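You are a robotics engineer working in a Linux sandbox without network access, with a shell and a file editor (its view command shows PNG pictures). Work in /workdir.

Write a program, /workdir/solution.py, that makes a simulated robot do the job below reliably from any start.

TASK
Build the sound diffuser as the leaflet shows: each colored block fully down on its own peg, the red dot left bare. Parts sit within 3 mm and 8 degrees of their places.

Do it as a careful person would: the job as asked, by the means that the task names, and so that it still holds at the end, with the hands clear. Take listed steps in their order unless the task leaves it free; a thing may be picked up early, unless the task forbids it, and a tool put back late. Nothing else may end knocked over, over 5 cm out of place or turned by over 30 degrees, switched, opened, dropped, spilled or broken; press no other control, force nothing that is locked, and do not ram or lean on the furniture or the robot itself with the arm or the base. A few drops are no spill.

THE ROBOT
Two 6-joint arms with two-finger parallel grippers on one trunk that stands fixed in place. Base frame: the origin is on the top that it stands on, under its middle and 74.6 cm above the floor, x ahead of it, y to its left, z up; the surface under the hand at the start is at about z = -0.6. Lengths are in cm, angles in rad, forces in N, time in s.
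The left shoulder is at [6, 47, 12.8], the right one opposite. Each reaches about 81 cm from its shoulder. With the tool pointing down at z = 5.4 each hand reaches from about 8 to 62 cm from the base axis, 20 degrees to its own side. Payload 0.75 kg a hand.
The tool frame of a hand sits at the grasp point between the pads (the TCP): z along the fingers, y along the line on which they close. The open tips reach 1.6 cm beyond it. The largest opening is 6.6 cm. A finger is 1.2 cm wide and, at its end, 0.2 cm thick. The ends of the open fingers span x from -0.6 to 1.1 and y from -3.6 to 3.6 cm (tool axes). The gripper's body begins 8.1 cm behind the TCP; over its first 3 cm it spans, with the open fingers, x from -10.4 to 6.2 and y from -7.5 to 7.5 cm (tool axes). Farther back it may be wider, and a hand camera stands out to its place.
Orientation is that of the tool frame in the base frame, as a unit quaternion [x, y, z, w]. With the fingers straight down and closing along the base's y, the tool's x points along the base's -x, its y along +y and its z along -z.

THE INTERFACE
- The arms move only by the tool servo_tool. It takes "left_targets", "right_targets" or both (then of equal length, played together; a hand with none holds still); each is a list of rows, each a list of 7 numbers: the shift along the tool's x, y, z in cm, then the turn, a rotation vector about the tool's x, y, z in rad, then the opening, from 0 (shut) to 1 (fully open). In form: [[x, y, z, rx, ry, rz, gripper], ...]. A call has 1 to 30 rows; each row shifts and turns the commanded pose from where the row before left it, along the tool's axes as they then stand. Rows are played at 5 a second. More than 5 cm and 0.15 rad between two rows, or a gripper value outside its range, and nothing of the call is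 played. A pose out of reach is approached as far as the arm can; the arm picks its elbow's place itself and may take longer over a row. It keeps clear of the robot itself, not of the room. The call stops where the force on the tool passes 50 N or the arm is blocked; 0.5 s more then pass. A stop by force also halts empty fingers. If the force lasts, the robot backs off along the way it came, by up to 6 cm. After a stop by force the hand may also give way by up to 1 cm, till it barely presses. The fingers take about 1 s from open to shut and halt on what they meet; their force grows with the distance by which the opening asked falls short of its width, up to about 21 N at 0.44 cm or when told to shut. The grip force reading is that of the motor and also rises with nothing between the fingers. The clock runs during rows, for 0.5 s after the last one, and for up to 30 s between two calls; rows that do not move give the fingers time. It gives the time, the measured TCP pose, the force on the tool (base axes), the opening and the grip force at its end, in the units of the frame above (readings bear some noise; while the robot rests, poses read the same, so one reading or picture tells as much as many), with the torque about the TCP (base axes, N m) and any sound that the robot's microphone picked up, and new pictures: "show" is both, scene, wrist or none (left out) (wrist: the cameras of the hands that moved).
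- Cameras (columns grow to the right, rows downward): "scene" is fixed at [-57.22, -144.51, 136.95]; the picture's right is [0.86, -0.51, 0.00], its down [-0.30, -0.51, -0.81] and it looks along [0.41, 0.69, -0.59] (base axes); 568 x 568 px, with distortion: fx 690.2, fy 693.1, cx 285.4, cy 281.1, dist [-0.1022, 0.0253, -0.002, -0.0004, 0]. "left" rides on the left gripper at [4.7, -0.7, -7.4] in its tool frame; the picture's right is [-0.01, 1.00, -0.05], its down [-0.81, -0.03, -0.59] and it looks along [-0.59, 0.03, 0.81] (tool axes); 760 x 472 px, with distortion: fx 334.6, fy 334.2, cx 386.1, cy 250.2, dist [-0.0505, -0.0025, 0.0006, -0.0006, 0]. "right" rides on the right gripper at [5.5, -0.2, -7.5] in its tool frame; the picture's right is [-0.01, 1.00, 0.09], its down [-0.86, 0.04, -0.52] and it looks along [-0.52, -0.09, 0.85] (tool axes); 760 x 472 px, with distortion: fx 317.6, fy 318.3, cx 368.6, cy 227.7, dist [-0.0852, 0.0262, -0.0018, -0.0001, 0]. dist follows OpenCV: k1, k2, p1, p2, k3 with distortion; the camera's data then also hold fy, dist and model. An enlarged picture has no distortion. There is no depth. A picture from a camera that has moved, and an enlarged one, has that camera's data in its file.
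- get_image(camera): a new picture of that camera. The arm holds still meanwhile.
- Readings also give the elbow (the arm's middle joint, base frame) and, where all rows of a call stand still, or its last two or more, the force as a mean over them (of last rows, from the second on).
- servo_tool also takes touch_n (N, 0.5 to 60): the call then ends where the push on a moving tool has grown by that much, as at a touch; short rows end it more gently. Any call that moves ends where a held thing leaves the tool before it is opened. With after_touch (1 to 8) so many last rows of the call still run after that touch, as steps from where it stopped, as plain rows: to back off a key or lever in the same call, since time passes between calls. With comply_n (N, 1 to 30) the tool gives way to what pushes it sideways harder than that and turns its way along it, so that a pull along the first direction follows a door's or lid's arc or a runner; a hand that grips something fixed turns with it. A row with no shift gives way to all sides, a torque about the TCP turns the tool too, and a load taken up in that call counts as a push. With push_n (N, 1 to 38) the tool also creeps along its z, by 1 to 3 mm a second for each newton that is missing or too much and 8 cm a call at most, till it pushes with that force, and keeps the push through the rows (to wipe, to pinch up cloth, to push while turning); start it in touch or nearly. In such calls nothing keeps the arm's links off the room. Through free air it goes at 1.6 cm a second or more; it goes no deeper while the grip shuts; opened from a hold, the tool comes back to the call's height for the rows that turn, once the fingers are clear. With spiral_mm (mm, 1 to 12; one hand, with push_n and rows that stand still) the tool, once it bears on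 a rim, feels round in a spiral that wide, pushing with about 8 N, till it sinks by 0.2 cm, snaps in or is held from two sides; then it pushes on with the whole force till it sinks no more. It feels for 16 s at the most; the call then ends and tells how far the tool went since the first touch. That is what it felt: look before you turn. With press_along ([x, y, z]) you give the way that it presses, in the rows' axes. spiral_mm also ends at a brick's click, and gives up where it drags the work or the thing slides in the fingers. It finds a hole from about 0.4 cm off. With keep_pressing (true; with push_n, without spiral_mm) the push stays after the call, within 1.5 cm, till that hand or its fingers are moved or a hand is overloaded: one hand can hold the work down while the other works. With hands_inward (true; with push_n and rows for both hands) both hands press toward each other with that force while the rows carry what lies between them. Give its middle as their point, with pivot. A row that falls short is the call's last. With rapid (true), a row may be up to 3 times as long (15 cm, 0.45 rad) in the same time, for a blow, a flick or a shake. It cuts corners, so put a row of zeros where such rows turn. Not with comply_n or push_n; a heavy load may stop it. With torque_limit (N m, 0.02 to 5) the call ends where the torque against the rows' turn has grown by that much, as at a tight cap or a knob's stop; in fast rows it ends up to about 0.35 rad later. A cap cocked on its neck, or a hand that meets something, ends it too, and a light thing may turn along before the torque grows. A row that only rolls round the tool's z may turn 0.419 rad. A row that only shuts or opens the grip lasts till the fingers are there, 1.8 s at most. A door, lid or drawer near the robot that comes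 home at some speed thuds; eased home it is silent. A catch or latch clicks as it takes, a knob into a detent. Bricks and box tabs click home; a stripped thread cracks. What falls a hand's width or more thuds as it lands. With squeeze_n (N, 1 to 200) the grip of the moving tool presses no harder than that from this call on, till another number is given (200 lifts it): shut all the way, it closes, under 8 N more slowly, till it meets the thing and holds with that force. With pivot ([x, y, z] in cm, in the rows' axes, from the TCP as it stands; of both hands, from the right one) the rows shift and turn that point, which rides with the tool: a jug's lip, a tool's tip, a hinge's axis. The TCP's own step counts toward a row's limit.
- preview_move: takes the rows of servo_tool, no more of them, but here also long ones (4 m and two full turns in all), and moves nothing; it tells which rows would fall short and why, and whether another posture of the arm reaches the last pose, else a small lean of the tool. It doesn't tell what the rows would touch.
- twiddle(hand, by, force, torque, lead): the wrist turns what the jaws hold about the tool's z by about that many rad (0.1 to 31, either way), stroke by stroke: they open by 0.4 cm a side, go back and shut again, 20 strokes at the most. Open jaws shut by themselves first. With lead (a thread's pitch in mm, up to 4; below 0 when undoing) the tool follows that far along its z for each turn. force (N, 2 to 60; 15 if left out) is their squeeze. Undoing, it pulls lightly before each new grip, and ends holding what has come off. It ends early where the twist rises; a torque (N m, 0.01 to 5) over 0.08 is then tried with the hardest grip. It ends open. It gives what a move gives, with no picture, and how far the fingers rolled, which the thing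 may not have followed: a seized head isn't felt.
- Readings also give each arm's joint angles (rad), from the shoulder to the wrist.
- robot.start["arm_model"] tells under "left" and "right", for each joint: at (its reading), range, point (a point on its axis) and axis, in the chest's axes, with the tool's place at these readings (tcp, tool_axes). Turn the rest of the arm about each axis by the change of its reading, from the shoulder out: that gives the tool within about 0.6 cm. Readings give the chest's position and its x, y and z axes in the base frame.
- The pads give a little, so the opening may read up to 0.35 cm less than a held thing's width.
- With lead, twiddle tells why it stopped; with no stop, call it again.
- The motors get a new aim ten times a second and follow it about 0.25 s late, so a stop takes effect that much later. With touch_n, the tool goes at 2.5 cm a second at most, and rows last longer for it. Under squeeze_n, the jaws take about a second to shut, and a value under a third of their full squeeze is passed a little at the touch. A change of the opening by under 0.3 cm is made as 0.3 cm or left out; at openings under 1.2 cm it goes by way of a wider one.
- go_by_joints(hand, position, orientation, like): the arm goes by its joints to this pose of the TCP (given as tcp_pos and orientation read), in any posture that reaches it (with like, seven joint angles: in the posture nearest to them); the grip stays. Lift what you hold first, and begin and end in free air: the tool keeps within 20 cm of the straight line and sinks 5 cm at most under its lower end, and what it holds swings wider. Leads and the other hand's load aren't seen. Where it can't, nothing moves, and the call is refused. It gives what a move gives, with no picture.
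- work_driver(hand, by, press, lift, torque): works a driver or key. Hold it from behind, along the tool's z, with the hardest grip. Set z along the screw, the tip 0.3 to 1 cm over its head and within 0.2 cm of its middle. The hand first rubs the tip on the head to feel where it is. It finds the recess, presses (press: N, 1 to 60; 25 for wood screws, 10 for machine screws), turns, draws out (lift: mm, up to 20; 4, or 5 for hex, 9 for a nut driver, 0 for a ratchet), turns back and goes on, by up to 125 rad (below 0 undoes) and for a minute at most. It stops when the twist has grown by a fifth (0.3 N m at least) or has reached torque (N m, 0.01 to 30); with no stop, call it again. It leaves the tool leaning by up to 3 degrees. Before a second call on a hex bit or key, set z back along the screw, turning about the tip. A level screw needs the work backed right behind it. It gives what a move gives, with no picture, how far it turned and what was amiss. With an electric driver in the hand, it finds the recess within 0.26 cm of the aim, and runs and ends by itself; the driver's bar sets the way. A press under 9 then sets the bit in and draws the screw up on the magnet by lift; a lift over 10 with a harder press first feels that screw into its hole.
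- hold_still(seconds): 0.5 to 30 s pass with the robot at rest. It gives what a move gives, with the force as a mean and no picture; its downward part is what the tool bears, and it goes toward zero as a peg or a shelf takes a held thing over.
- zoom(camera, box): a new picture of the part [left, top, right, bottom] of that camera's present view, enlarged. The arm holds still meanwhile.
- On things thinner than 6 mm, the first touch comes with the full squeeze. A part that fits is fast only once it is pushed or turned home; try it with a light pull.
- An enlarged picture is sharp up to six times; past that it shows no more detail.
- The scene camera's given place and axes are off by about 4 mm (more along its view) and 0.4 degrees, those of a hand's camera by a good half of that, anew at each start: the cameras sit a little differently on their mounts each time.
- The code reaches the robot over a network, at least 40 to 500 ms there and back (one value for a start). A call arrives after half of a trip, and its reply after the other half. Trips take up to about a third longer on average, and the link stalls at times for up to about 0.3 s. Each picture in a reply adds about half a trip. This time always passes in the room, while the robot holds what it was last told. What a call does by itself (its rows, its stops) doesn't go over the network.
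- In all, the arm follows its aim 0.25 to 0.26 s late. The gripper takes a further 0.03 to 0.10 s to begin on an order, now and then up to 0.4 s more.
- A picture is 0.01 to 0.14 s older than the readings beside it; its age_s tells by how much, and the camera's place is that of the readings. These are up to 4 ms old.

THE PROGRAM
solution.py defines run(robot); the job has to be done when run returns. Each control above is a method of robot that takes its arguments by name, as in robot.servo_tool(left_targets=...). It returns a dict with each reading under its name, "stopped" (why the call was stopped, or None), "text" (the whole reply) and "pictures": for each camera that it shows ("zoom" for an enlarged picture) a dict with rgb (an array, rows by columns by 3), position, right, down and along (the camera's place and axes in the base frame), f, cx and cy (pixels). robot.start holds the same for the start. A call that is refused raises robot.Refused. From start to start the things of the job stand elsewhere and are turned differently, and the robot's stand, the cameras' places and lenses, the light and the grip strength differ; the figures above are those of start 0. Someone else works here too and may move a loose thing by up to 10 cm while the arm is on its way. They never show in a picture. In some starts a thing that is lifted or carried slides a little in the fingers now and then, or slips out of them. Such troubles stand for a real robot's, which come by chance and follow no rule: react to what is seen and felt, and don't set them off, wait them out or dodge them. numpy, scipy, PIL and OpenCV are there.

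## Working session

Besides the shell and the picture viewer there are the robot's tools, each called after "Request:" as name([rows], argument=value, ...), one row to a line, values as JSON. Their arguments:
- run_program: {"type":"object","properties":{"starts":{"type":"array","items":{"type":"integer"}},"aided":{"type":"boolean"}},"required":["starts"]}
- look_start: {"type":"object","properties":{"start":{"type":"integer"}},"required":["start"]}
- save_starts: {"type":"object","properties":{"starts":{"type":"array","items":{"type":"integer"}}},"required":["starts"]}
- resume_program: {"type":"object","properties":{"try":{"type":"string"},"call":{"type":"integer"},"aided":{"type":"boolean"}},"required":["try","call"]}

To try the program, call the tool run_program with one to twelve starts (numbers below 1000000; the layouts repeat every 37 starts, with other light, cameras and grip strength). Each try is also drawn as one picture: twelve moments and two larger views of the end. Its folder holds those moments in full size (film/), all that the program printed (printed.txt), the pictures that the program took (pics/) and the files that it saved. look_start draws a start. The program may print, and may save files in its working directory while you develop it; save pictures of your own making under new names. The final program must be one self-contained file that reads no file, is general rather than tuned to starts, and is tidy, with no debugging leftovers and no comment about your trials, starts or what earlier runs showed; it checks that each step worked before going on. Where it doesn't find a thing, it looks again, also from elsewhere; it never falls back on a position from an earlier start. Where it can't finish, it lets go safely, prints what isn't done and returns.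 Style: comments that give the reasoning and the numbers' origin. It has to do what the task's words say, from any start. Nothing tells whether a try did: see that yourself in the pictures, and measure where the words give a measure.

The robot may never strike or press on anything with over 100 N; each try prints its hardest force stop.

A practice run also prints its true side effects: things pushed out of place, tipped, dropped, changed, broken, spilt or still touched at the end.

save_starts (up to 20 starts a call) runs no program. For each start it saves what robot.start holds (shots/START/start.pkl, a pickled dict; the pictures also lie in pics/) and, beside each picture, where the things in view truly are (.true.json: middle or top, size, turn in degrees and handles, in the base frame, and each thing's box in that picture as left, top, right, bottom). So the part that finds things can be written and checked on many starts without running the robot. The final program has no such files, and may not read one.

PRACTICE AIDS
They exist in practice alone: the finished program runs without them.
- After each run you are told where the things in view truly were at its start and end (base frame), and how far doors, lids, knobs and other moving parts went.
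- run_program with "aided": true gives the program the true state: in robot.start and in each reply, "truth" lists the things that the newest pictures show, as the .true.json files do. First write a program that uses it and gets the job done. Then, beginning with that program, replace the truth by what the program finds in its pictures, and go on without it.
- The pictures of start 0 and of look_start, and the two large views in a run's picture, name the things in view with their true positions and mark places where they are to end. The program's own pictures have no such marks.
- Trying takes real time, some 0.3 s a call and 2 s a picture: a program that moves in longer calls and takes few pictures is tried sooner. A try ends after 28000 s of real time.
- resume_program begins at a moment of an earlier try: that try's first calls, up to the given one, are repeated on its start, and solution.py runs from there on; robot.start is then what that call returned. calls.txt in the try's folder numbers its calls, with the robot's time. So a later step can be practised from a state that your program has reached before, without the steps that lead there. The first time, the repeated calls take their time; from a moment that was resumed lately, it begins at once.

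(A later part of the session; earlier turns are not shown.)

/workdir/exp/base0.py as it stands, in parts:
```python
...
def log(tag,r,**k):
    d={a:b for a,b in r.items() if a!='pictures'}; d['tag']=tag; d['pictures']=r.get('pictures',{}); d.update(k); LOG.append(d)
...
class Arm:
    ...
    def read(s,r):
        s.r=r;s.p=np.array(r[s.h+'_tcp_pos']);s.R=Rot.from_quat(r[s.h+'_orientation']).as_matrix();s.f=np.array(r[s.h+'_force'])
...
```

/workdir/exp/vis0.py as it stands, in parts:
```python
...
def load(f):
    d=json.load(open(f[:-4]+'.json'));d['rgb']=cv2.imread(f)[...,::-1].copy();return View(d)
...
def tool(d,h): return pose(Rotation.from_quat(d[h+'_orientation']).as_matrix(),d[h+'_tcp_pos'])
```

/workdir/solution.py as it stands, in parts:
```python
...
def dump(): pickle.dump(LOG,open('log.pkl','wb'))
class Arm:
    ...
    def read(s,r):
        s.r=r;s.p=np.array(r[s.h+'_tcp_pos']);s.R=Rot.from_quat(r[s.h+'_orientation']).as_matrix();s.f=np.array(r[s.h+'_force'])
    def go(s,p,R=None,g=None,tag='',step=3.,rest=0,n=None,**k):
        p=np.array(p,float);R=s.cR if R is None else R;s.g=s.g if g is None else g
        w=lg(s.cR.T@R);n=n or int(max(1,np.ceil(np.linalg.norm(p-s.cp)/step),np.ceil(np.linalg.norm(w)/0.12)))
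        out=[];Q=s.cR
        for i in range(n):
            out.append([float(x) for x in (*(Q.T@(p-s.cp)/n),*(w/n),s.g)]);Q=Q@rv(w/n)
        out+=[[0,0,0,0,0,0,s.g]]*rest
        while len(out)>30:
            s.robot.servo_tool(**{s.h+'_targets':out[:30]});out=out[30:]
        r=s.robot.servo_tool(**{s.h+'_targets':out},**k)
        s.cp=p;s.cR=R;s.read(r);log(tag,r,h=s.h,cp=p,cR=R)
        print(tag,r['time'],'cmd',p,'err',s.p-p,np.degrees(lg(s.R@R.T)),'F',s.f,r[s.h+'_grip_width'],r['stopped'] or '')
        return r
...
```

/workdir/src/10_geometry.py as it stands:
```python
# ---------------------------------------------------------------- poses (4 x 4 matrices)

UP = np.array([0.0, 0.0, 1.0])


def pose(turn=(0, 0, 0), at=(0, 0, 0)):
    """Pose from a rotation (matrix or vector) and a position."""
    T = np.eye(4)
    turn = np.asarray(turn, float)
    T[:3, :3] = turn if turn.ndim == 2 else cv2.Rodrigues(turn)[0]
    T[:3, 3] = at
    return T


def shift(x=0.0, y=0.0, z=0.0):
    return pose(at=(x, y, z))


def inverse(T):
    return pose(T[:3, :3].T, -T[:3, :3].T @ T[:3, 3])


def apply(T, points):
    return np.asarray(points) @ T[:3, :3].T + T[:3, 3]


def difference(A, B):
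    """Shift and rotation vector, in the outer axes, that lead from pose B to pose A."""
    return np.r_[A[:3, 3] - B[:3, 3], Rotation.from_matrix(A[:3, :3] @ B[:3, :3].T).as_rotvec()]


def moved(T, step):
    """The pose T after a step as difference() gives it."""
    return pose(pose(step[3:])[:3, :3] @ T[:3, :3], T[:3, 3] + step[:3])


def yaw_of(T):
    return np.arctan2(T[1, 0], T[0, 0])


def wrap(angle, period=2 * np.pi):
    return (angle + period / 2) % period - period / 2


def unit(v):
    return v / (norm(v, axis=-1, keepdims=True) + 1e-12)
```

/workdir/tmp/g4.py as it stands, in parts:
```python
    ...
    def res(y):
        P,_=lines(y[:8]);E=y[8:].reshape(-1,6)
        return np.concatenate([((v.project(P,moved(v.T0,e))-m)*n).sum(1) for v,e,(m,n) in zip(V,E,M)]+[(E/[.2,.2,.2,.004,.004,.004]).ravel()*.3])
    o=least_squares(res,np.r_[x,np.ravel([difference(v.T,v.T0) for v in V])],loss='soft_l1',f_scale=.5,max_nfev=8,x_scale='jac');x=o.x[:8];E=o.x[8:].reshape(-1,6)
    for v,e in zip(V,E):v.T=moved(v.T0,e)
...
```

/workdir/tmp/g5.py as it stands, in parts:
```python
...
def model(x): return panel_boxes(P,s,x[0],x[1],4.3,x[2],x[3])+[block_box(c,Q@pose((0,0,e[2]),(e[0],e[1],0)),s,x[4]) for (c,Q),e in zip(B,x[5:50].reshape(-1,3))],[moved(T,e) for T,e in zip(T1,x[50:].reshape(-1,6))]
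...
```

```bash
cd /workdir; sed -i 's/+\[(E\/\[.2,.2,.2,.004,.004,.004\]).ravel()\*.3\])/+[(E\/[.2,.2,.2,.004,.004,.004]).ravel()*.3,np.tile(E.mean(0)[:3]*3,100)])/; s/max_nfev=8/max_nfev=25/' tmp/g4.py; python3 tmp/g4.py | tail -1
cat > tmp/g6.py <<'E'
exec(open('exp/vis0.py').read())
d=pickle.load(open('shots/13/start.pkl','rb'));m=d['arm_model']['left'];pt=np.array(m['point']);S=pt[1]+d['chest position'];a=norm(pt[3]-pt[1]);b=norm(pt[5]-pt[3]);c=norm(m['tcp']-pt[5]);print(a,b,c)
def ik(T):
    w=T[:3,3]-c*T[:3,2]-S;az=np.arctan2(w[1],w[0]);D=norm(w);e=np.arccos((D*D-a*a-b*b)/2/a/b);u=np.arccos(w[2]/D)-np.arctan2(b*np.sin(e),a+b*np.cos(e))
    M=(pose((0,0,az))@pose((0,u+e,0)))[:3,:3].T@T[:3,:3]
    return np.array([az,u,e,np.arctan2(M[1,2],M[0,2]),np.arccos(M[2,2]),np.arctan2(M[2,1],-M[2,0])])
for f in('004','005'):
  last=None
  for d in pickle.load(open(f'runs/{f}_start13/log.pkl','rb')):
    if d.get('h')!='left':continue
    q=ik(tool(d,'left'));qc=ik(pose(d['cR'],d['cp']))
    if last is not None and d['tag'] not in('shape','grip','zero'): print(d['tag'][:3],np.round((qc-last)*1e3).astype(int),np.round((q-qc)*1e3,1))
    last=qc
E
python3 tmp/g6.py | awk 'NR<14 || NR>31'
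```

```text
[ 0.897  0.141  1.555  1.368 -0.081 -0.046 -1.939  0.43 ] 0.06801152847036357 [-0.     0.077  0.001 -0.001  0.     0.   ] [0.182 0.187 0.245 0.004 0.003 0.008]
30.591645918452965 30.00194993662912 19.98221208975623
hom [ -252   144   -63   595  -123 -1087] [ 3.9 -5.4  6.   1.7 -1.7  5.6]
sma [ 2  2 -2  0  1  2] [ 0.6 -5.7  5.7  4.5 -0.5  1.6]
sma [ 2  2 -2  0  1  2] [-1.  -7.   6.   3.4 -1.3  0.3]
sma [ 2  2 -2  0  1  2] [-3.7 -7.5  6.4  5.1 -2.3 -2.9]
sma [ 2  2 -2  0  1  2] [-3.7 -6.8  8.9  4.5 -2.7 -2.7]
sma [ 2  2 -2  0  1  2] [-4.3 -7.   8.6  4.5 -2.1 -3.3]
sma [-2 -2  2  0 -1 -2] [-2.  -3.9  4.3  4.5 -1.  -1. ]
sma [-2 -2  2  0 -1 -2] [ 0.1 -2.1  1.8  4.5 -0.3  1.1]
sma [-2 -2  2  0 -1 -2] [ 2.2 -0.4 -0.9  4.5  0.6  1.2]
sma [-2 -2  2  0 -1 -2] [ 1.5  0.4 -1.2  4.5  0.2  0.5]
sma [-2 -2  2  0 -1 -2] [ 3.4  2.1 -2.9  4.5  0.2  2.4]
sma [ 1 -3  4  0 -1  1] [ 2.   4.8 -6.5  4.5  1.1  1. ]
sma [ 0  1  2  0 -3  0] [ 1.6  1.9 -3.6  4.5  1.1  0.6]
cal [ -63   13  157    0 -170  -63] [ 0.1 -6.3 -3.8  7.2  1.6  1.4]
cal [ 249  216 -538 -289  601  228] [ 0.3  0.3 -1.6  5.2  2.   0.2]
cal [-159 -271  614  289 -621  861] [ 2.4 14.8 -5.6  2.1  5.1 -1.4]
cal [ -12  404 -828   14  824   -9] [ 2.1 -5.4  4.   1.6 -3.3 -2.8]
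cal [  97 -340  740  -14 -800 1094] [-2.1 16.4 -7.4  6.5  6.4 -1.8]
cal [-263  187 -495  306  567 -248] [ 0.5 -5.1  4.3  0.3 -2.3  1.5]
cal [ 258  -70  325 -306 -514 1243] [-0.1 -3.3 -6.3  5.6  3.3 -4.5]
cal [-307 -222   85  404   57 -403] [-1.4 14.1 -3.5  4.9 -0.6 -2.1]
cal [  278    59   147  -404  -127 -1125] [-0.8 -3.5 -7.9  2.5  9.8  2.6]
cal [-153  340 -728  178  748 -124] [ 1.9 -0.9 -2.4  2.3  2.6  2.9]
cal [   10  -186   508  -178  -682 -2519] [ 2.9 18.6 -9.5  0.5 10.9  1.2]
cal [ 314 -190   42 -407  100  403] [-0.1 12.2 -3.8  7.4 -3.4 -6.1]
cal [-312   73  127  407 -151  599] [ 1.  -8.8 -7.6  4.2  7.2 -6.5]
cal [ 249  216 -538 -289  601  228] [ 0.4 -7.7  2.9  6.6 -2.  -1.6]
 [   0  -76 -143    0  219    0] [ 2.7 16.9  8.1  2.5 -5.4  0.1]
 [ -98 -571  592    0  -20 -220] [-0.9  7.1 -5.9  6.9 -6.  -2.6]
 [   0   84  150    0 -234    0] [-2.6 -7.2 -4.3  8.8  4.1 -2.5]
 [   0   92   80    0 -172    0] [-0.1 -4.5 -8.   9.8  5.1 -2. ]
 [0 0 0 0 0 0] [-0.6 -4.9 -2.6 11.2 -2.5 -3.4]
 [   0 -176 -230    0  406    0] [  1.    4.6  15.3   7.7 -12.1  -0.9]
hel [  98  609 -504    0 -106  220] [ -5.   -5.    6.9   8.8   0.2 -10.1]
 [  227  -581   682 -1737  -456  3036] [ -6.5 -13.   -3.   11.6 -17.1  -8.6]
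 [ -325   -28  -179  1737   562 -3256] [ -6.6  -9.   12.2  12.7 -10.2  -3.8]
 [   0  176  230    0 -406    0] [ -5.  -14.6  -3.2  10.3   5.9  -9.1]
 [0 0 0 0 0 0] [ -1.7 -10.2  -1.2   8.9   2.2  -5. ]
 [   0 -176 -230    0  406    0] [ 1.4  5.1 12.1  8.5 -7.6 -0.7]
```

```bash
cd /workdir; cat > src/00_head.py <<'E'
import itertools

import cv2
import numpy as np
from numpy.linalg import norm
from scipy.spatial.transform import Rotation

E
cat > src/50_arm.py <<'E'
# ---------------------------------------------------------------- the arms

class Linkage:
    """Closed-form kinematics of one arm, with the lengths and ranges of its arm_model.

    Joints: waist azimuth, upper arm from the vertical, elbow bend, forearm roll, wrist bend, tool roll.
    """

    def __init__(self, model, chest):
        point, at = np.array(model["point"]), model["at"]
        self.shoulder = point[1] + chest
        upper, fore = point[3] - point[1], point[5] - point[3]
        self.upper, self.fore, self.hand = norm(upper), norm(fore), norm(model["tcp"] - point[5])
        # The upper arm is cranked, so its line is offset against the shoulder and elbow readings.
        crank = at[3] - np.arccos(unit(upper) @ unit(fore))
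        self.limits = np.array(model["range"])[[0, 1, 3, 4, 5, 6]] + np.c_[[0, crank, -crank, 0, 0, 0]]
        # A straight elbow or wrist is singular; stay on the bent side of both.
        self.limits[[2, 4], 0] = 0.15

    def joints(self, T):
        """Joint angles for one tool pose or a stack of them (a straight elbow if out of reach)."""
        wrist = T[..., :3, 3] - self.hand * T[..., :3, 2] - self.shoulder
        span, a, b = norm(wrist, axis=-1), self.upper, self.fore
        waist = np.arctan2(wrist[..., 1], wrist[..., 0])
        elbow = np.arccos(np.clip((span ** 2 - a * a - b * b) / (2 * a * b), -1, 1))
        upper = np.arccos(wrist[..., 2] / span) - np.arctan2(b * np.sin(elbow), a + b * np.cos(elbow))
        forearm = Rotation.from_euler("ZY", np.stack([waist, upper + elbow], -1)).as_matrix()
        M = np.swapaxes(forearm, -1, -2) @ T[..., :3, :3]
        return np.stack([waist, upper, elbow, np.arctan2(M[..., 1, 2], M[..., 0, 2]),
                         np.arccos(np.clip(M[..., 2, 2], -1, 1)), np.arctan2(M[..., 2, 1], -M[..., 2, 0])], -1)

    def tool(self, q):
        T = pose((0, 0, q[0]), self.shoulder) @ pose((0, q[1], 0)) @ pose((0, q[2], 0), self.upper * UP)
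        return T @ pose(q[3] * UP, self.fore * UP) @ pose((0, q[4], 0)) @ pose(q[5] * UP, self.hand * UP)

    def margin(self, T):
        """Angle by which the joint nearest to a limit stays inside it."""
        q = self.joints(T)
        return np.minimum(q - self.limits[:, 0], self.limits[:, 1] - q).min(-1)


class Drive:
    """Moves one arm along tool poses as the motors read them, making up for joint friction.

    A joint sticks until its command leads it by a dead band, so whenever a joint has to reverse,
    its command is first thrown across that band.
    """

    def __init__(self, robot, side):
        self.robot, self.side = robot, side
        self.linkage = Linkage(robot.start["arm_model"][side], robot.start["chest position"])
        self.band = np.array([3.0, 8.0, 6.0, 1.5, 3.0, 2.0]) * 1e-3   # rad; first guess, refined in _learn
        self.heading = np.zeros(6)                                    # way each joint was last driven
        self.grip = 1.0
        self._read(robot.start)
        self.command = self.reading

    def _read(self, reply):
        self.reply = reply
        self.reading = pose(Rotation.from_quat(reply[self.side + "_orientation"]).as_matrix(),
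                            reply[self.side + "_tcp_pos"])
        self.width = reply[self.side + "_grip_width"]

    def _lead(self):
        return wrap(self.linkage.joints(self.command) - self.linkage.joints(self.reading))

    def _learn(self, lead, heading):
        """A short free move that reversed a joint has measured that joint's dead band."""
        flipped = self.heading * heading < 0
        seen = np.clip((self._lead() - lead) * self.heading / 2, 0, 0.025)
        self.band[flipped] += 0.25 * (0.9 * seen - self.band)[flipped]

    def follow(self, path, opening=None, rest=1, show=False, contact=False, **options):
        """Play one pose of the path a row, then rest. Returns why the robot stopped early, or None."""
        if opening is not None:
            self.grip = float(np.clip(opening / FULL_OPENING, 0, 1))
        lead, heading, first = self._lead(), self.heading.copy(), self.linkage.joints(self.reading)
        extreme, rows = first.copy(), []
        for T in path:
            q = self.linkage.joints(T)
            # Reversals under 0.4 mrad (0.2 mm at arm's length) are not worth a throw.
            going = (abs(q - extreme) > 4e-4) | ((q - extreme) * self.heading > 0)
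            self.heading[going], extreme[going] = np.sign(q - extreme)[going], q[going]
            command = self.linkage.tool(q + lead + self.band * (self.heading - heading))
            step = difference(command, self.command)
            parts = int(max(norm(step[:3]) / 4.9, norm(step[3:]) / 0.145)) + 1   # a row's limits
            for _ in range(parts):
                rows.append([*(step.reshape(2, 3) @ self.command[:3, :3] / parts).ravel().tolist(), self.grip])
                self.command = moved(self.command, step / parts)
        rows += [[0.0] * 6 + [self.grip]] * rest
        for i in range(0, len(rows), 30):
            last = i + 30 >= len(rows)
            self._read(self.robot.servo_tool(**{self.side + "_targets": rows[i:i + 30]}, **options,
                                             show="wrist" if show and last else "none"))
            if self.reply["stopped"] or norm(difference(self.command, self.reading)[:3]) > 2.5 and last:
                # The robot did not play all that was asked: its command now lies where the tool is.
                self.command, self.heading = self.reading, np.zeros(6)
                return self.reply["stopped"] or "the arm fell short"
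        if not contact and abs(extreme - first).max() < 0.25:
            self._learn(lead, heading)
        return None


def easing(rows):
    """Fractions of the way, row by row, for a move that would take `rows` rows at its top speed."""
    n = int(np.ceil(rows)) + 2
    speed = np.minimum(np.minimum(np.arange(n) + 1.5, np.arange(n, 0, -1) - 0.4) / 2.5, 1)
    return np.cumsum(speed) / speed.sum()


def straight(A, B, speed=10.0):
    """Poses along the straight line from A to B; speed in cm/s at five rows a second."""
    step = difference(B, A)
    return [moved(A, f * step) for f in easing(max(norm(step[:3]) * 5 / speed, norm(step[3:]) / 0.12))]


def swing(linkage, A, B, speed=17.0):
    """Poses from A to B round the shoulder, with the tool's roll kept inside its joint's range."""
    def polar(T):
        q, out = linkage.joints(T), T[:3, 3] - linkage.shoulder
        azimuth = np.arctan2(out[1], out[0])
        return np.r_[azimuth, norm(out[:2]), out[2], T[:3, 2] @ pose(azimuth * UP)[:3, :3], q[5]]

    def at(v):
        z = unit(v[3:6])
        y = unit(np.cross(z, [-1, 0, 0]))
        T = pose(v[0] * UP, linkage.shoulder) @ pose(np.c_[np.cross(y, z), y, z], (v[1], 0, v[2]))
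        return T @ pose((v[6] - linkage.joints(T)[5]) * UP)

    a, b = polar(A), polar(B)
    turn = abs(b[6] - a[6]) + abs(b[0] - a[0]) / 2 + norm(b[3:6] - a[3:6])
    return [at(a + f * (b - a)) for f in easing(max(norm(B[:3, 3] - A[:3, 3]) * 5 / speed, turn / 0.12))]
E
cat src/00_head.py src/10_geometry.py src/50_arm.py - > solution.py <<'E'
import pickle
FULL_OPENING=6.6
np.set_printoptions(precision=2,suppress=True,linewidth=150)
def viewpoint(linkage, x, y):
    eye=np.array([np.clip(x,20,36),y,42.]);out=eye-linkage.shoulder;eye[:2]-=out[:2]*(1-np.clip(norm(out[:2]),24,40)/norm(out[:2]))
    z=unit(np.array([x,y,0])-eye);xx=unit(np.cross([0,1,0],z))
    return pose(np.c_[xx,np.cross(z,xx),z],eye)@pose((0,.27,0))@shift(-5,0,7.2)
def run(robot):
    LOG=[robot.start];D={h:Drive(robot,h) for h in('left','right')}
    park={h:pose((0,0,-sg*.3))@pose(np.diag([-1.,1,-1]))+shift(30,sg*50,30)-np.eye(4) for h,sg in(('left',1),('right',-1))}
    for h,d in D.items():
        T=d.reading.copy();T[2,3]=30;d.follow(straight(d.reading,T));d.follow(swing(d.linkage,d.reading,park[h]))
    for h,pts in(('left',[(54,36),(38,36),(22,36),(6,36),(2,16),(16,16),(30,16),(46,16),(60,16)]),('right',[(62,-18),(46,-18),(30,-18),(14,-18),(6,-2),(22,-2),(38,-2),(54,-2)])):
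        d=D[h]
        for x,y in pts:
            T=viewpoint(d.linkage,x,y);st=d.follow(swing(d.linkage,d.reading,T),show=True);LOG.append(d.reply)
            if st or d.linkage.margin(T)<.05: print(h,x,y,d.linkage.margin(T).round(2),difference(d.reading,T),st)
        if h=='left':
            rng=np.random.default_rng(0);E=[];E2=[]
            T=pose(np.diag([-1.,1,-1]),(36,8,22));d.follow(swing(d.linkage,d.reading,T))
            for i in range(16):
                T=moved(d.reading,np.r_[rng.normal(0,.15,2),-.8 if i%8<6 else 2.4,rng.normal(0,.005,3)]);d.follow(straight(d.reading,T,3));E.append(difference(d.reading,T))
            for i in range(12):
                T=moved(d.reading,np.r_[rng.normal(0,.1,3),rng.normal(0,.005,3)]);d.follow(straight(d.reading,T,3));E2.append(difference(d.reading,T))
            k=np.array([10,10,10,57,57,57]);print(np.sqrt(np.mean(np.square(E[4:]),0))*k,np.sqrt(np.mean(np.square(E2),0))*k,d.band*1e3)
        d.follow(swing(d.linkage,d.reading,park[h]))
    pickle.dump(LOG,open('log.pkl','wb'))
E
df -h /workdir | tail -1
```

```text
/dev/vda        252G  1.7G   80G   3% /
```

Request:
run_program(starts=[1,9])

```text
start 1: the program ran to its end; ended at 107 s after 52 calls; force stops 0; side effects: none; picture: runs/006_start1/film.png
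truly, at the start (base frame, cm): diffuser panel middle [33.9, 9.9, 0.8], turned 172.0 degrees; cream block middle [27.5, 24.4, 0.9], turned -154.0 degrees; cream block middle [15.5, -13.3, 0.9], turned 145.0 degrees; cream block middle [27.9, -13.3, 0.9], turned -48.0 degrees; cream block middle [29.0, 42.6, 0.9], turned 118.0 degrees; orange block middle [40.5, -5.0, 2.0], turned 1.0 degrees; orange block middle [33.6, -17.3, 2.0], turned 54.0 degrees; orange block middle [31.9, -7.8, 2.0], turned -85.0 degrees; orange block middle [19.2, 14.4, 2.0], turned -7.0 degrees; teal block middle [50.7, 3.2, 3.2], turned -18.0 degrees; teal block middle [49.2, 26.1, 3.2], turned -52.0 degrees; teal block middle [53.6, 39.4, 3.2], turned -87.0 degrees; teal block middle [42.6, 32.8, 3.2], turned -7.0 degrees; brown block middle [48.3, -7.1, 4.4], turned 121.0 degrees; brown block middle [54.7, -21.1, 4.4], turned -62.0 degrees; brown block middle [39.0, 23.7, 4.4], turned -91.0 degrees
truly, at the end (base frame, cm): diffuser panel middle [33.9, 9.9, 0.8], turned 172.0 degrees; cream block middle [27.5, 24.4, 0.9], turned -154.0 degrees; cream block middle [15.5, -13.3, 0.9], turned 145.0 degrees; cream block middle [27.9, -13.3, 0.9], turned -48.0 degrees; cream block middle [29.0, 42.6, 0.9], turned 118.0 degrees; orange block middle [40.5, -5.0, 2.0], turned 1.0 degrees; orange block middle [33.6, -17.3, 2.0], turned 54.0 degrees; orange block middle [31.9, -7.8, 2.0], turned -85.0 degrees; orange block middle [19.2, 14.4, 2.0], turned -7.0 degrees; teal block middle [50.7, 3.2, 3.2], turned -18.0 degrees; teal block middle [49.2, 26.1, 3.2], turned -52.0 degrees; teal block middle [53.6, 39.4, 3.2], turned -87.0 degrees; teal block middle [42.6, 32.8, 3.2], turned -7.0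 degrees; brown block middle [48.3, -7.1, 4.4], turned 121.0 degrees; brown block middle [54.7, -21.1, 4.4], turned -62.0 degrees; brown block middle [39.0, 23.7, 4.4], turned -91.0 degrees
left 38 36 -0.01 [ 0.15  0.04 -0.13 -0.   -0.01  0.  ] None
left 22 36 -0.02 [ 6.24  0.74 -0.04 -0.04 -0.08 -0.01] the arm fell short
left 6 36 -0.2 [ 9.52  1.72  0.12 -0.06 -0.4   0.01] the arm fell short
left 2 16 0.0 [-0.31 -0.18 -0.18  0.02 -0.    0.  ] None
left 30 16 -0.16 [-5.41  0.02 -0.03 -0.01  0.05  0.01] the arm fell short
left 46 16 0.01 [ 0.23 -0.2  -0.05 -0.   -0.   -0.  ] None
[0.93 0.78 2.41 0.31 0.24 0.17] [1.1  0.79 1.76 0.35 0.23 0.17] [ 2.29 11.33  4.57  1.01  2.15  2.94]
right 46 -18 -0.07 [ 0.64  0.28 -0.56  0.01 -0.03 -0.01] None
right 30 -18 -0.08 [ 6.42 -0.53  0.55  0.04 -0.27  0.  ] the arm fell short

start 9: the program ran to its end; ended at 119 s after 52 calls; force stops 0; side effects: none; picture: runs/006_start9/film.png
truly, at the start (base frame, cm): diffuser panel middle [18.8, 6.2, 0.8], turned 95.0 degrees; cream block middle [1.9, 14.3, 0.9], turned 98.0 degrees; cream block middle [24.7, -22.5, 0.9], turned 5.0 degrees; cream block middle [23.8, -8.8, 0.9], turned 132.0 degrees; cream block middle [6.1, 26.0, 0.9], turned -126.0 degrees; orange block middle [14.8, 25.7, 2.3], turned 151.0 degrees; orange block middle [17.7, -23.8, 2.3], turned -176.0 degrees; orange block middle [27.8, 26.6, 2.3], turned -80.0 degrees; orange block middle [23.8, 33.2, 2.3], turned -40.0 degrees; teal block middle [31.0, -8.3, 3.6], turned -70.0 degrees; teal block middle [43.3, -17.8, 3.6], turned 129.0 degrees; teal block middle [50.5, -20.2, 3.6], turned -32.0 degrees; teal block middle [32.2, 32.7, 3.6], turned -10.0 degrees; brown block middle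 [31.4, -15.2, 5.0], turned 76.0 degrees; brown block middle [40.2, 23.3, 5.0], turned -66.0 degrees; brown block middle [39.4, -9.1, 5.0], turned -76.0 degrees
truly, at the end (base frame, cm): diffuser panel middle [18.8, 6.2, 0.8], turned 95.0 degrees; cream block middle [1.9, 14.3, 0.9], turned 98.0 degrees; cream block middle [24.7, -22.5, 0.9], turned 5.0 degrees; cream block middle [23.8, -8.8, 0.9], turned 132.0 degrees; cream block middle [6.1, 26.0, 0.9], turned -126.0 degrees; orange block middle [14.8, 25.7, 2.3], turned 151.0 degrees; orange block middle [17.7, -23.8, 2.3], turned -176.0 degrees; orange block middle [27.8, 26.6, 2.3], turned -80.0 degrees; orange block middle [23.8, 33.2, 2.3], turned -40.0 degrees; teal block middle [31.0, -8.3, 3.6], turned -70.0 degrees; teal block middle [43.3, -17.8, 3.6], turned 129.0 degrees; teal block middle [50.5, -20.2, 3.6], turned -32.0 degrees; teal block middle [32.2, 32.7, 3.6], turned -10.0 degrees; brown block middle [31.4, -15.2, 5.0], turned 76.0 degrees; brown block middle [40.2, 23.3, 5.0], turned -66.0 degrees; brown block middle [39.4, -9.1, 5.0], turned -76.0 degrees
left 38 36 -0.01 [ 0.23 -0.07 -0.02 -0.   -0.02  0.  ] None
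left 22 36 -0.02 [ 5.95  0.3  -0.06 -0.04 -0.08 -0.  ] the arm fell short
left 6 36 -0.2 [ 9.26  1.29  0.16 -0.06 -0.4   0.01] the arm fell short
left 2 16 0.0 [-0.63  0.   -0.02  0.   -0.01 -0.  ] None
left 30 16 -0.16 [-6.04 -0.33 -0.1  -0.01  0.05  0.01] the arm fell short
left 46 16 0.01 [ 0.4  -0.02 -0.37  0.    0.01  0.  ] None
[0.59 0.95 1.58 0.16 0.19 0.23] [0.96 0.84 1.53 0.25 0.25 0.21] [ 2.3  10.56  6.62  2.6   2.37  1.13]
right 46 -18 -0.08 [ 0.2   0.21 -0.16  0.01 -0.03 -0.01] None
right 30 -18 -0.08 [ 5.16 -0.8   0.45  0.02 -0.22  0.  ] the arm fell short
```

```bash
cd /workdir; cat src/00_head.py src/10_geometry.py src/50_arm.py - > solution.py <<'E'
import pickle
FULL_OPENING=6.6
def run(robot):
    D={h:Drive(robot,h) for h in('left','right')};d=D['right']
    d.follow(swing(d.linkage,d.reading,pose(np.diag([-1.,1,-1]),(30,-50,28))))
    d=D['left'];d.band*=0;L=[]
    T=pose(np.diag([-1.,1,-1]),(36,8,15));d.follow(swing(d.linkage,d.reading,T),contact=True)
    def go(dq,n,tag,rest=1):
        q=d.linkage.joints(d.reading);c=d.linkage.joints(d.command)
        d.follow([d.linkage.tool(q+dq*f) for f in (easing(n) if n else [1])],contact=True,rest=rest)
        L.append((tag,dq,c-q,d.linkage.joints(d.reading)-q,d._lead()))
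    for j in(0,1,2,4):
        for sg in(1,-1,1):
            for i in range(9): go(np.eye(6)[j]*sg*[2,4,4,0,3][j]*1e-3,0,f'j{j}')
    rng=np.random.default_rng(0)
    for n in(0,2,8):
        for i in range(40): go(rng.normal(0,1,6)*[.008,.02,.02,.008,.012,.008]-.2*(d.linkage.joints(d.reading)-d.linkage.joints(T)),n,f'r{n}')
    pickle.dump(L,open('log.pkl','wb'))
E
```

```text
(no output)
```

Request:
run_program(starts=[1])

```text
start 1: the program ran to its end; ended at 329 s after 230 calls; force stops 0; side effects: none; picture: runs/007_start1/film.png
truly, at the start (base frame, cm): diffuser panel middle [33.9, 9.9, 0.8], turned 172.0 degrees; cream block middle [27.5, 24.4, 0.9], turned -154.0 degrees; cream block middle [15.5, -13.3, 0.9], turned 145.0 degrees; cream block middle [27.9, -13.3, 0.9], turned -48.0 degrees; cream block middle [29.0, 42.6, 0.9], turned 118.0 degrees; orange block middle [40.5, -5.0, 2.0], turned 1.0 degrees; orange block middle [33.6, -17.3, 2.0], turned 54.0 degrees; orange block middle [31.9, -7.8, 2.0], turned -85.0 degrees; orange block middle [19.2, 14.4, 2.0], turned -7.0 degrees; teal block middle [50.7, 3.2, 3.2], turned -18.0 degrees; teal block middle [49.2, 26.1, 3.2], turned -52.0 degrees; teal block middle [53.6, 39.4, 3.2], turned -87.0 degrees; teal block middle [42.6, 32.8, 3.2], turned -7.0 degrees; brown block middle [48.3, -7.1, 4.4], turned 121.0 degrees; brown block middle [54.7, -21.1, 4.4], turned -62.0 degrees; brown block middle [39.0, 23.7, 4.4], turned -91.0 degrees
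truly, at the end (base frame, cm): diffuser panel middle [33.9, 9.9, 0.8], turned 172.0 degrees; cream block middle [27.5, 24.4, 0.9], turned -154.0 degrees; cream block middle [15.5, -13.3, 0.9], turned 145.0 degrees; cream block middle [27.9, -13.3, 0.9], turned -48.0 degrees; cream block middle [29.0, 42.6, 0.9], turned 118.0 degrees; orange block middle [40.5, -5.0, 2.0], turned 1.0 degrees; orange block middle [33.6, -17.3, 2.0], turned 54.0 degrees; orange block middle [31.9, -7.8, 2.0], turned -85.0 degrees; orange block middle [19.2, 14.4, 2.0], turned -7.0 degrees; teal block middle [50.7, 3.2, 3.2], turned -18.0 degrees; teal block middle [49.2, 26.1, 3.2], turned -52.0 degrees; teal block middle [53.6, 39.4, 3.2], turned -87.0 degrees; teal block middle [42.6, 32.8, 3.2], turned -7.0 degrees; brown block middle [48.3, -7.1, 4.4], turned 121.0 degrees; brown block middle [54.7, -21.1, 4.4], turned -62.0 degrees; brown block middle [39.0, 23.7, 4.4], turned -91.0 degrees
```

```bash
cd /workdir; cat > tmp/f1.py <<'E'
import pickle,glob,numpy as np,cv2
np.set_printoptions(precision=1,suppress=True,linewidth=200)
L=pickle.load(open(sorted(glob.glob('runs/*start1/log.pkl'))[-1],'rb'))
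for j in(0,1,2,4): print(j,np.array([l[4][j] for l in L if l[0]==f'j{j}'])*1e3)
im=np.full((900,1800,3),255,np.uint8)
for r,n in enumerate((0,2,8)):
    for j in range(6):
        o=np.array([j*300+150,r*300+150]);cv2.line(im,o-[140,0],o+[140,0],(200,200,200));cv2.line(im,o-[0,140],o+[0,140],(200,200,200));k=[6,2.5,2.5,6,4,6][j];cv2.line(im,o+[-5,int(-10*k*2)],o+[5,int(-10*k*2)],(0,0,0))
        for l in L:
            if l[0]==f'r{n}': cv2.circle(im,(o+np.array([l[1][j]+l[2][j],-2*l[4][j]])*1e3*k).astype(int),2,(255,0,0),-1)
cv2.imwrite('tmp/a.png',cv2.resize(im,None,fx=.75,fy=.75,interpolation=cv2.INTER_AREA))
E
python3 tmp/f1.py
```

```text
0 [ 1.5  3.6  4.   2.3  4.3  3.   5.   3.6  5.6  3.1  1.1 -0.9 -0.7  1.1  1.   0.8  0.4  0.8  2.8  4.8  6.8  6.4  7.1  5.5  6.5  6.9  7. ]
1 [  5.9   0.9   3.1  -2.7   0.9  -2.7   2.3  -2.7   1.3  -3.3  -6.4  -9.3 -15.1 -19.3 -23.  -26.8 -30.4 -26.6 -21.9 -18.1 -13.1 -10.2  -6.2  -3.2   1.    1.    4.6]
2 [12.6 17.5  9.2 13.1 16.6 20.2 11.6 16.9  8.   5.   3.8  6.   0.8 10.8  6.5  4.7 -0.  -0.4  1.   5.6  9.6 17.7 20.4 11.4 11.4 14.4  9.7]
4 [ -6.1  -3.1  -0.1   1.4  -3.    0.    3.   -5.2  -3.6 -11.2  -5.5  -8.5  -9.1 -12.1 -11.5  -9.  -12.  -11.   -6.9  -2.4 -10.7  -7.7  -4.5  -3.1  -0.1   2.9  -6.1]
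```

View /workdir/tmp/a.png

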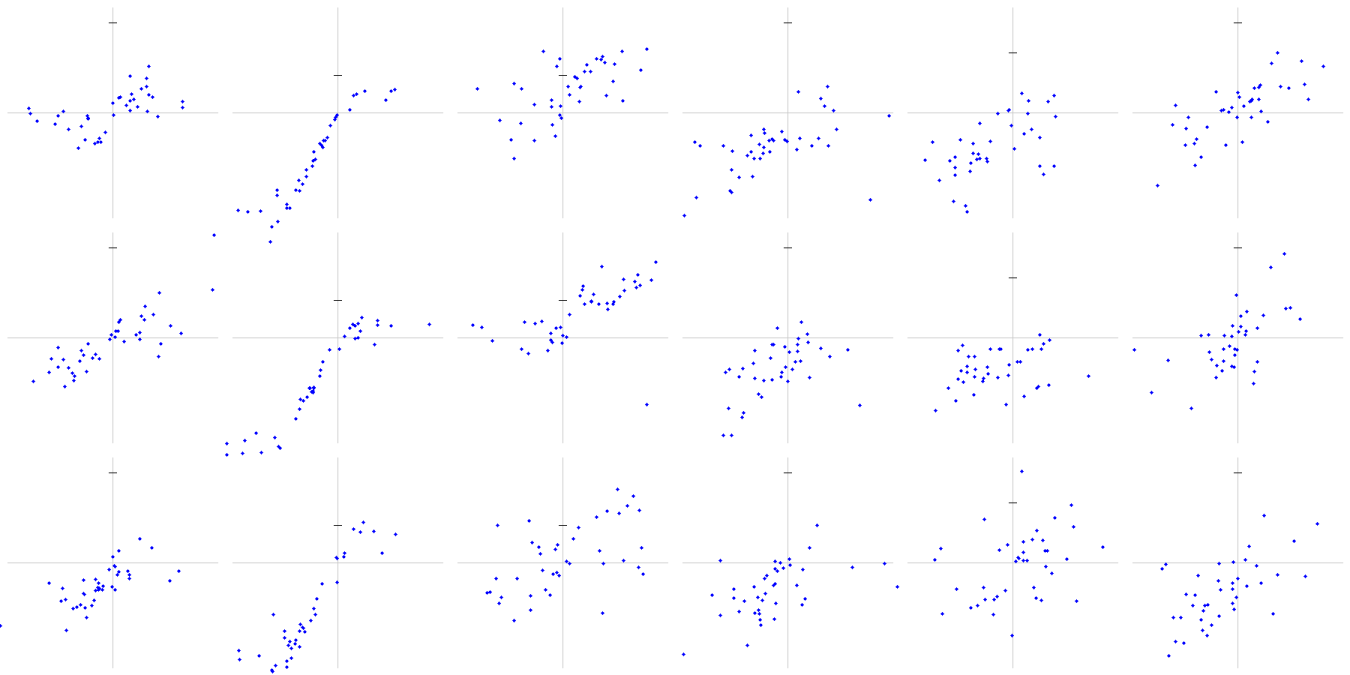

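```bash
cd /workdir; cat src/00_head.py src/10_geometry.py src/50_arm.py - > solution.py <<'E'
import pickle
FULL_OPENING=6.6
np.set_printoptions(precision=2,suppress=True,linewidth=150)
def viewpoint(linkage, target):
    out=np.array([np.clip(target[0]-3,20,38),target[1],0])-linkage.shoulder*[1,1,0]
    radial=unit(out)
    for height,roll in itertools.product((38,34,30),(0,1.4,-1.4,2.6,-2.6)):
        eye=linkage.shoulder*[1,1,0]+radial*np.clip(norm(out)-3,22,42)+height*UP
        z=unit(target-eye);y=unit(np.cross(radial,z))
        T=pose(np.c_[np.cross(y,z),y,z],eye)@pose(roll*UP)@pose((0,.27,0))@shift(-5,0,7.2)
        if linkage.margin(T)>.1: return T
def run(robot):
    LOG=[robot.start];D={h:Drive(robot,h) for h in('left','right')}
    park={h:pose(np.diag([-1.,1,-1]),(30,sg*52,28)) for h,sg in(('left',1),('right',-1))}
    for h,d in D.items():
        T=d.reading.copy();T[2,3]=28;d.follow(straight(d.reading,T));d.follow(swing(d.linkage,d.reading,park[h]))
    for h,pts in(('left',[(54,38),(36,40),(14,38),(6,16),(18,22),(20,6),(32,18),(38,8),(50,20)]),('right',[(60,-16),(46,-18),(30,-20),(10,-20),(10,-4),(30,-4),(46,-4),(62,0)])):
        d=D[h]
        for x,y in pts:
            T=viewpoint(d.linkage,np.array([x,y,0]));st=d.follow(swing(d.linkage,d.reading,T),show=True);LOG.append(d.reply)
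            if st or d.linkage.margin(T)<.05: print(h,x,y,d.linkage.margin(T).round(2),difference(d.reading,T),st)
        d.follow(swing(d.linkage,d.reading,park[h]))
    pickle.dump(LOG,open('log.pkl','wb'))
E
python3 - <<'E'
exec(open('/workdir/solution.py').read())
d=pickle.load(open('/workdir/shots/0/start.pkl','rb'))
for h,pts in(('left',[(54,38),(36,40),(14,38),(6,16),(18,22),(20,6),(32,18),(38,8),(50,20)]),('right',[(60,-16),(46,-18),(30,-20),(10,-20),(10,-4),(30,-4),(46,-4),(62,0)])):
    k=Linkage(d['arm_model'][h],d['chest position'])
    for x,y in pts:
        T=viewpoint(k,np.array([x,y,0]));print(x,y,T[:3,3],k.joints(T))
E
```

```text
54 38 [41.27 37.81 31.84] [-0.32  0.13  1.16  0.12  1.67 -0.01]
36 40 [34.14 39.86 30.27] [-0.26  0.07  1.27  0.02  1.92 -0.  ]
14 38 [21.17 33.04 30.16] [-0.84 -0.07  1.46  0.11  2.1   1.22]
6 16 [13.86 16.61 31.05] [-1.27  0.15  1.16 -0.07  1.94  1.28]
18 22 [19.84 21.53 29.9 ] [-1.04  0.13  1.23 -0.05  2.    0.01]
20 6 [16.7   6.84 29.79] [-1.44  0.43  0.85  0.28  1.87  1.27]
32 18 [29.95 17.58 30.18] [-0.92  0.41  0.85  0.07  2.02  0.  ]
38 8 [30.53 10.08 29.86] [-1.14  0.44  0.86  0.36  1.73  1.24]
50 20 [40.62 19.63 31.12] [-0.76  0.55  0.62  0.22  1.94  0.03]
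60 -16 [ 41.86 -15.55  32.15] [ 0.88  0.61  0.53 -0.41  1.85 -0.06]
46 -18 [ 39.95 -17.63  30.67] [ 0.77  0.67  0.42 -0.16  2.09 -0.03]
30 -20 [ 27.95 -19.57  30.17] [ 0.93  0.3   1.01 -0.06  1.98  0.  ]
10 -20 [ 18.1  -19.52  29.84] [ 1.03  0.22  1.16  0.23  2.08 -0.02]
10 -4 [19.89 -6.8  29.28] [1.02 0.53 0.78 0.52 1.95 1.32]
30 -4 [28.39 -8.95 30.18] [0.94 0.46 0.8  0.22 1.78 1.25]
46 -4 [35.47 -9.21 31.61] [ 0.98  0.67  0.4  -0.18  1.94 -0.04]
62 0 [35.6  -7.89 33.3 ] [ 1.12  0.52  0.68 -0.5   1.65 -0.05]
```

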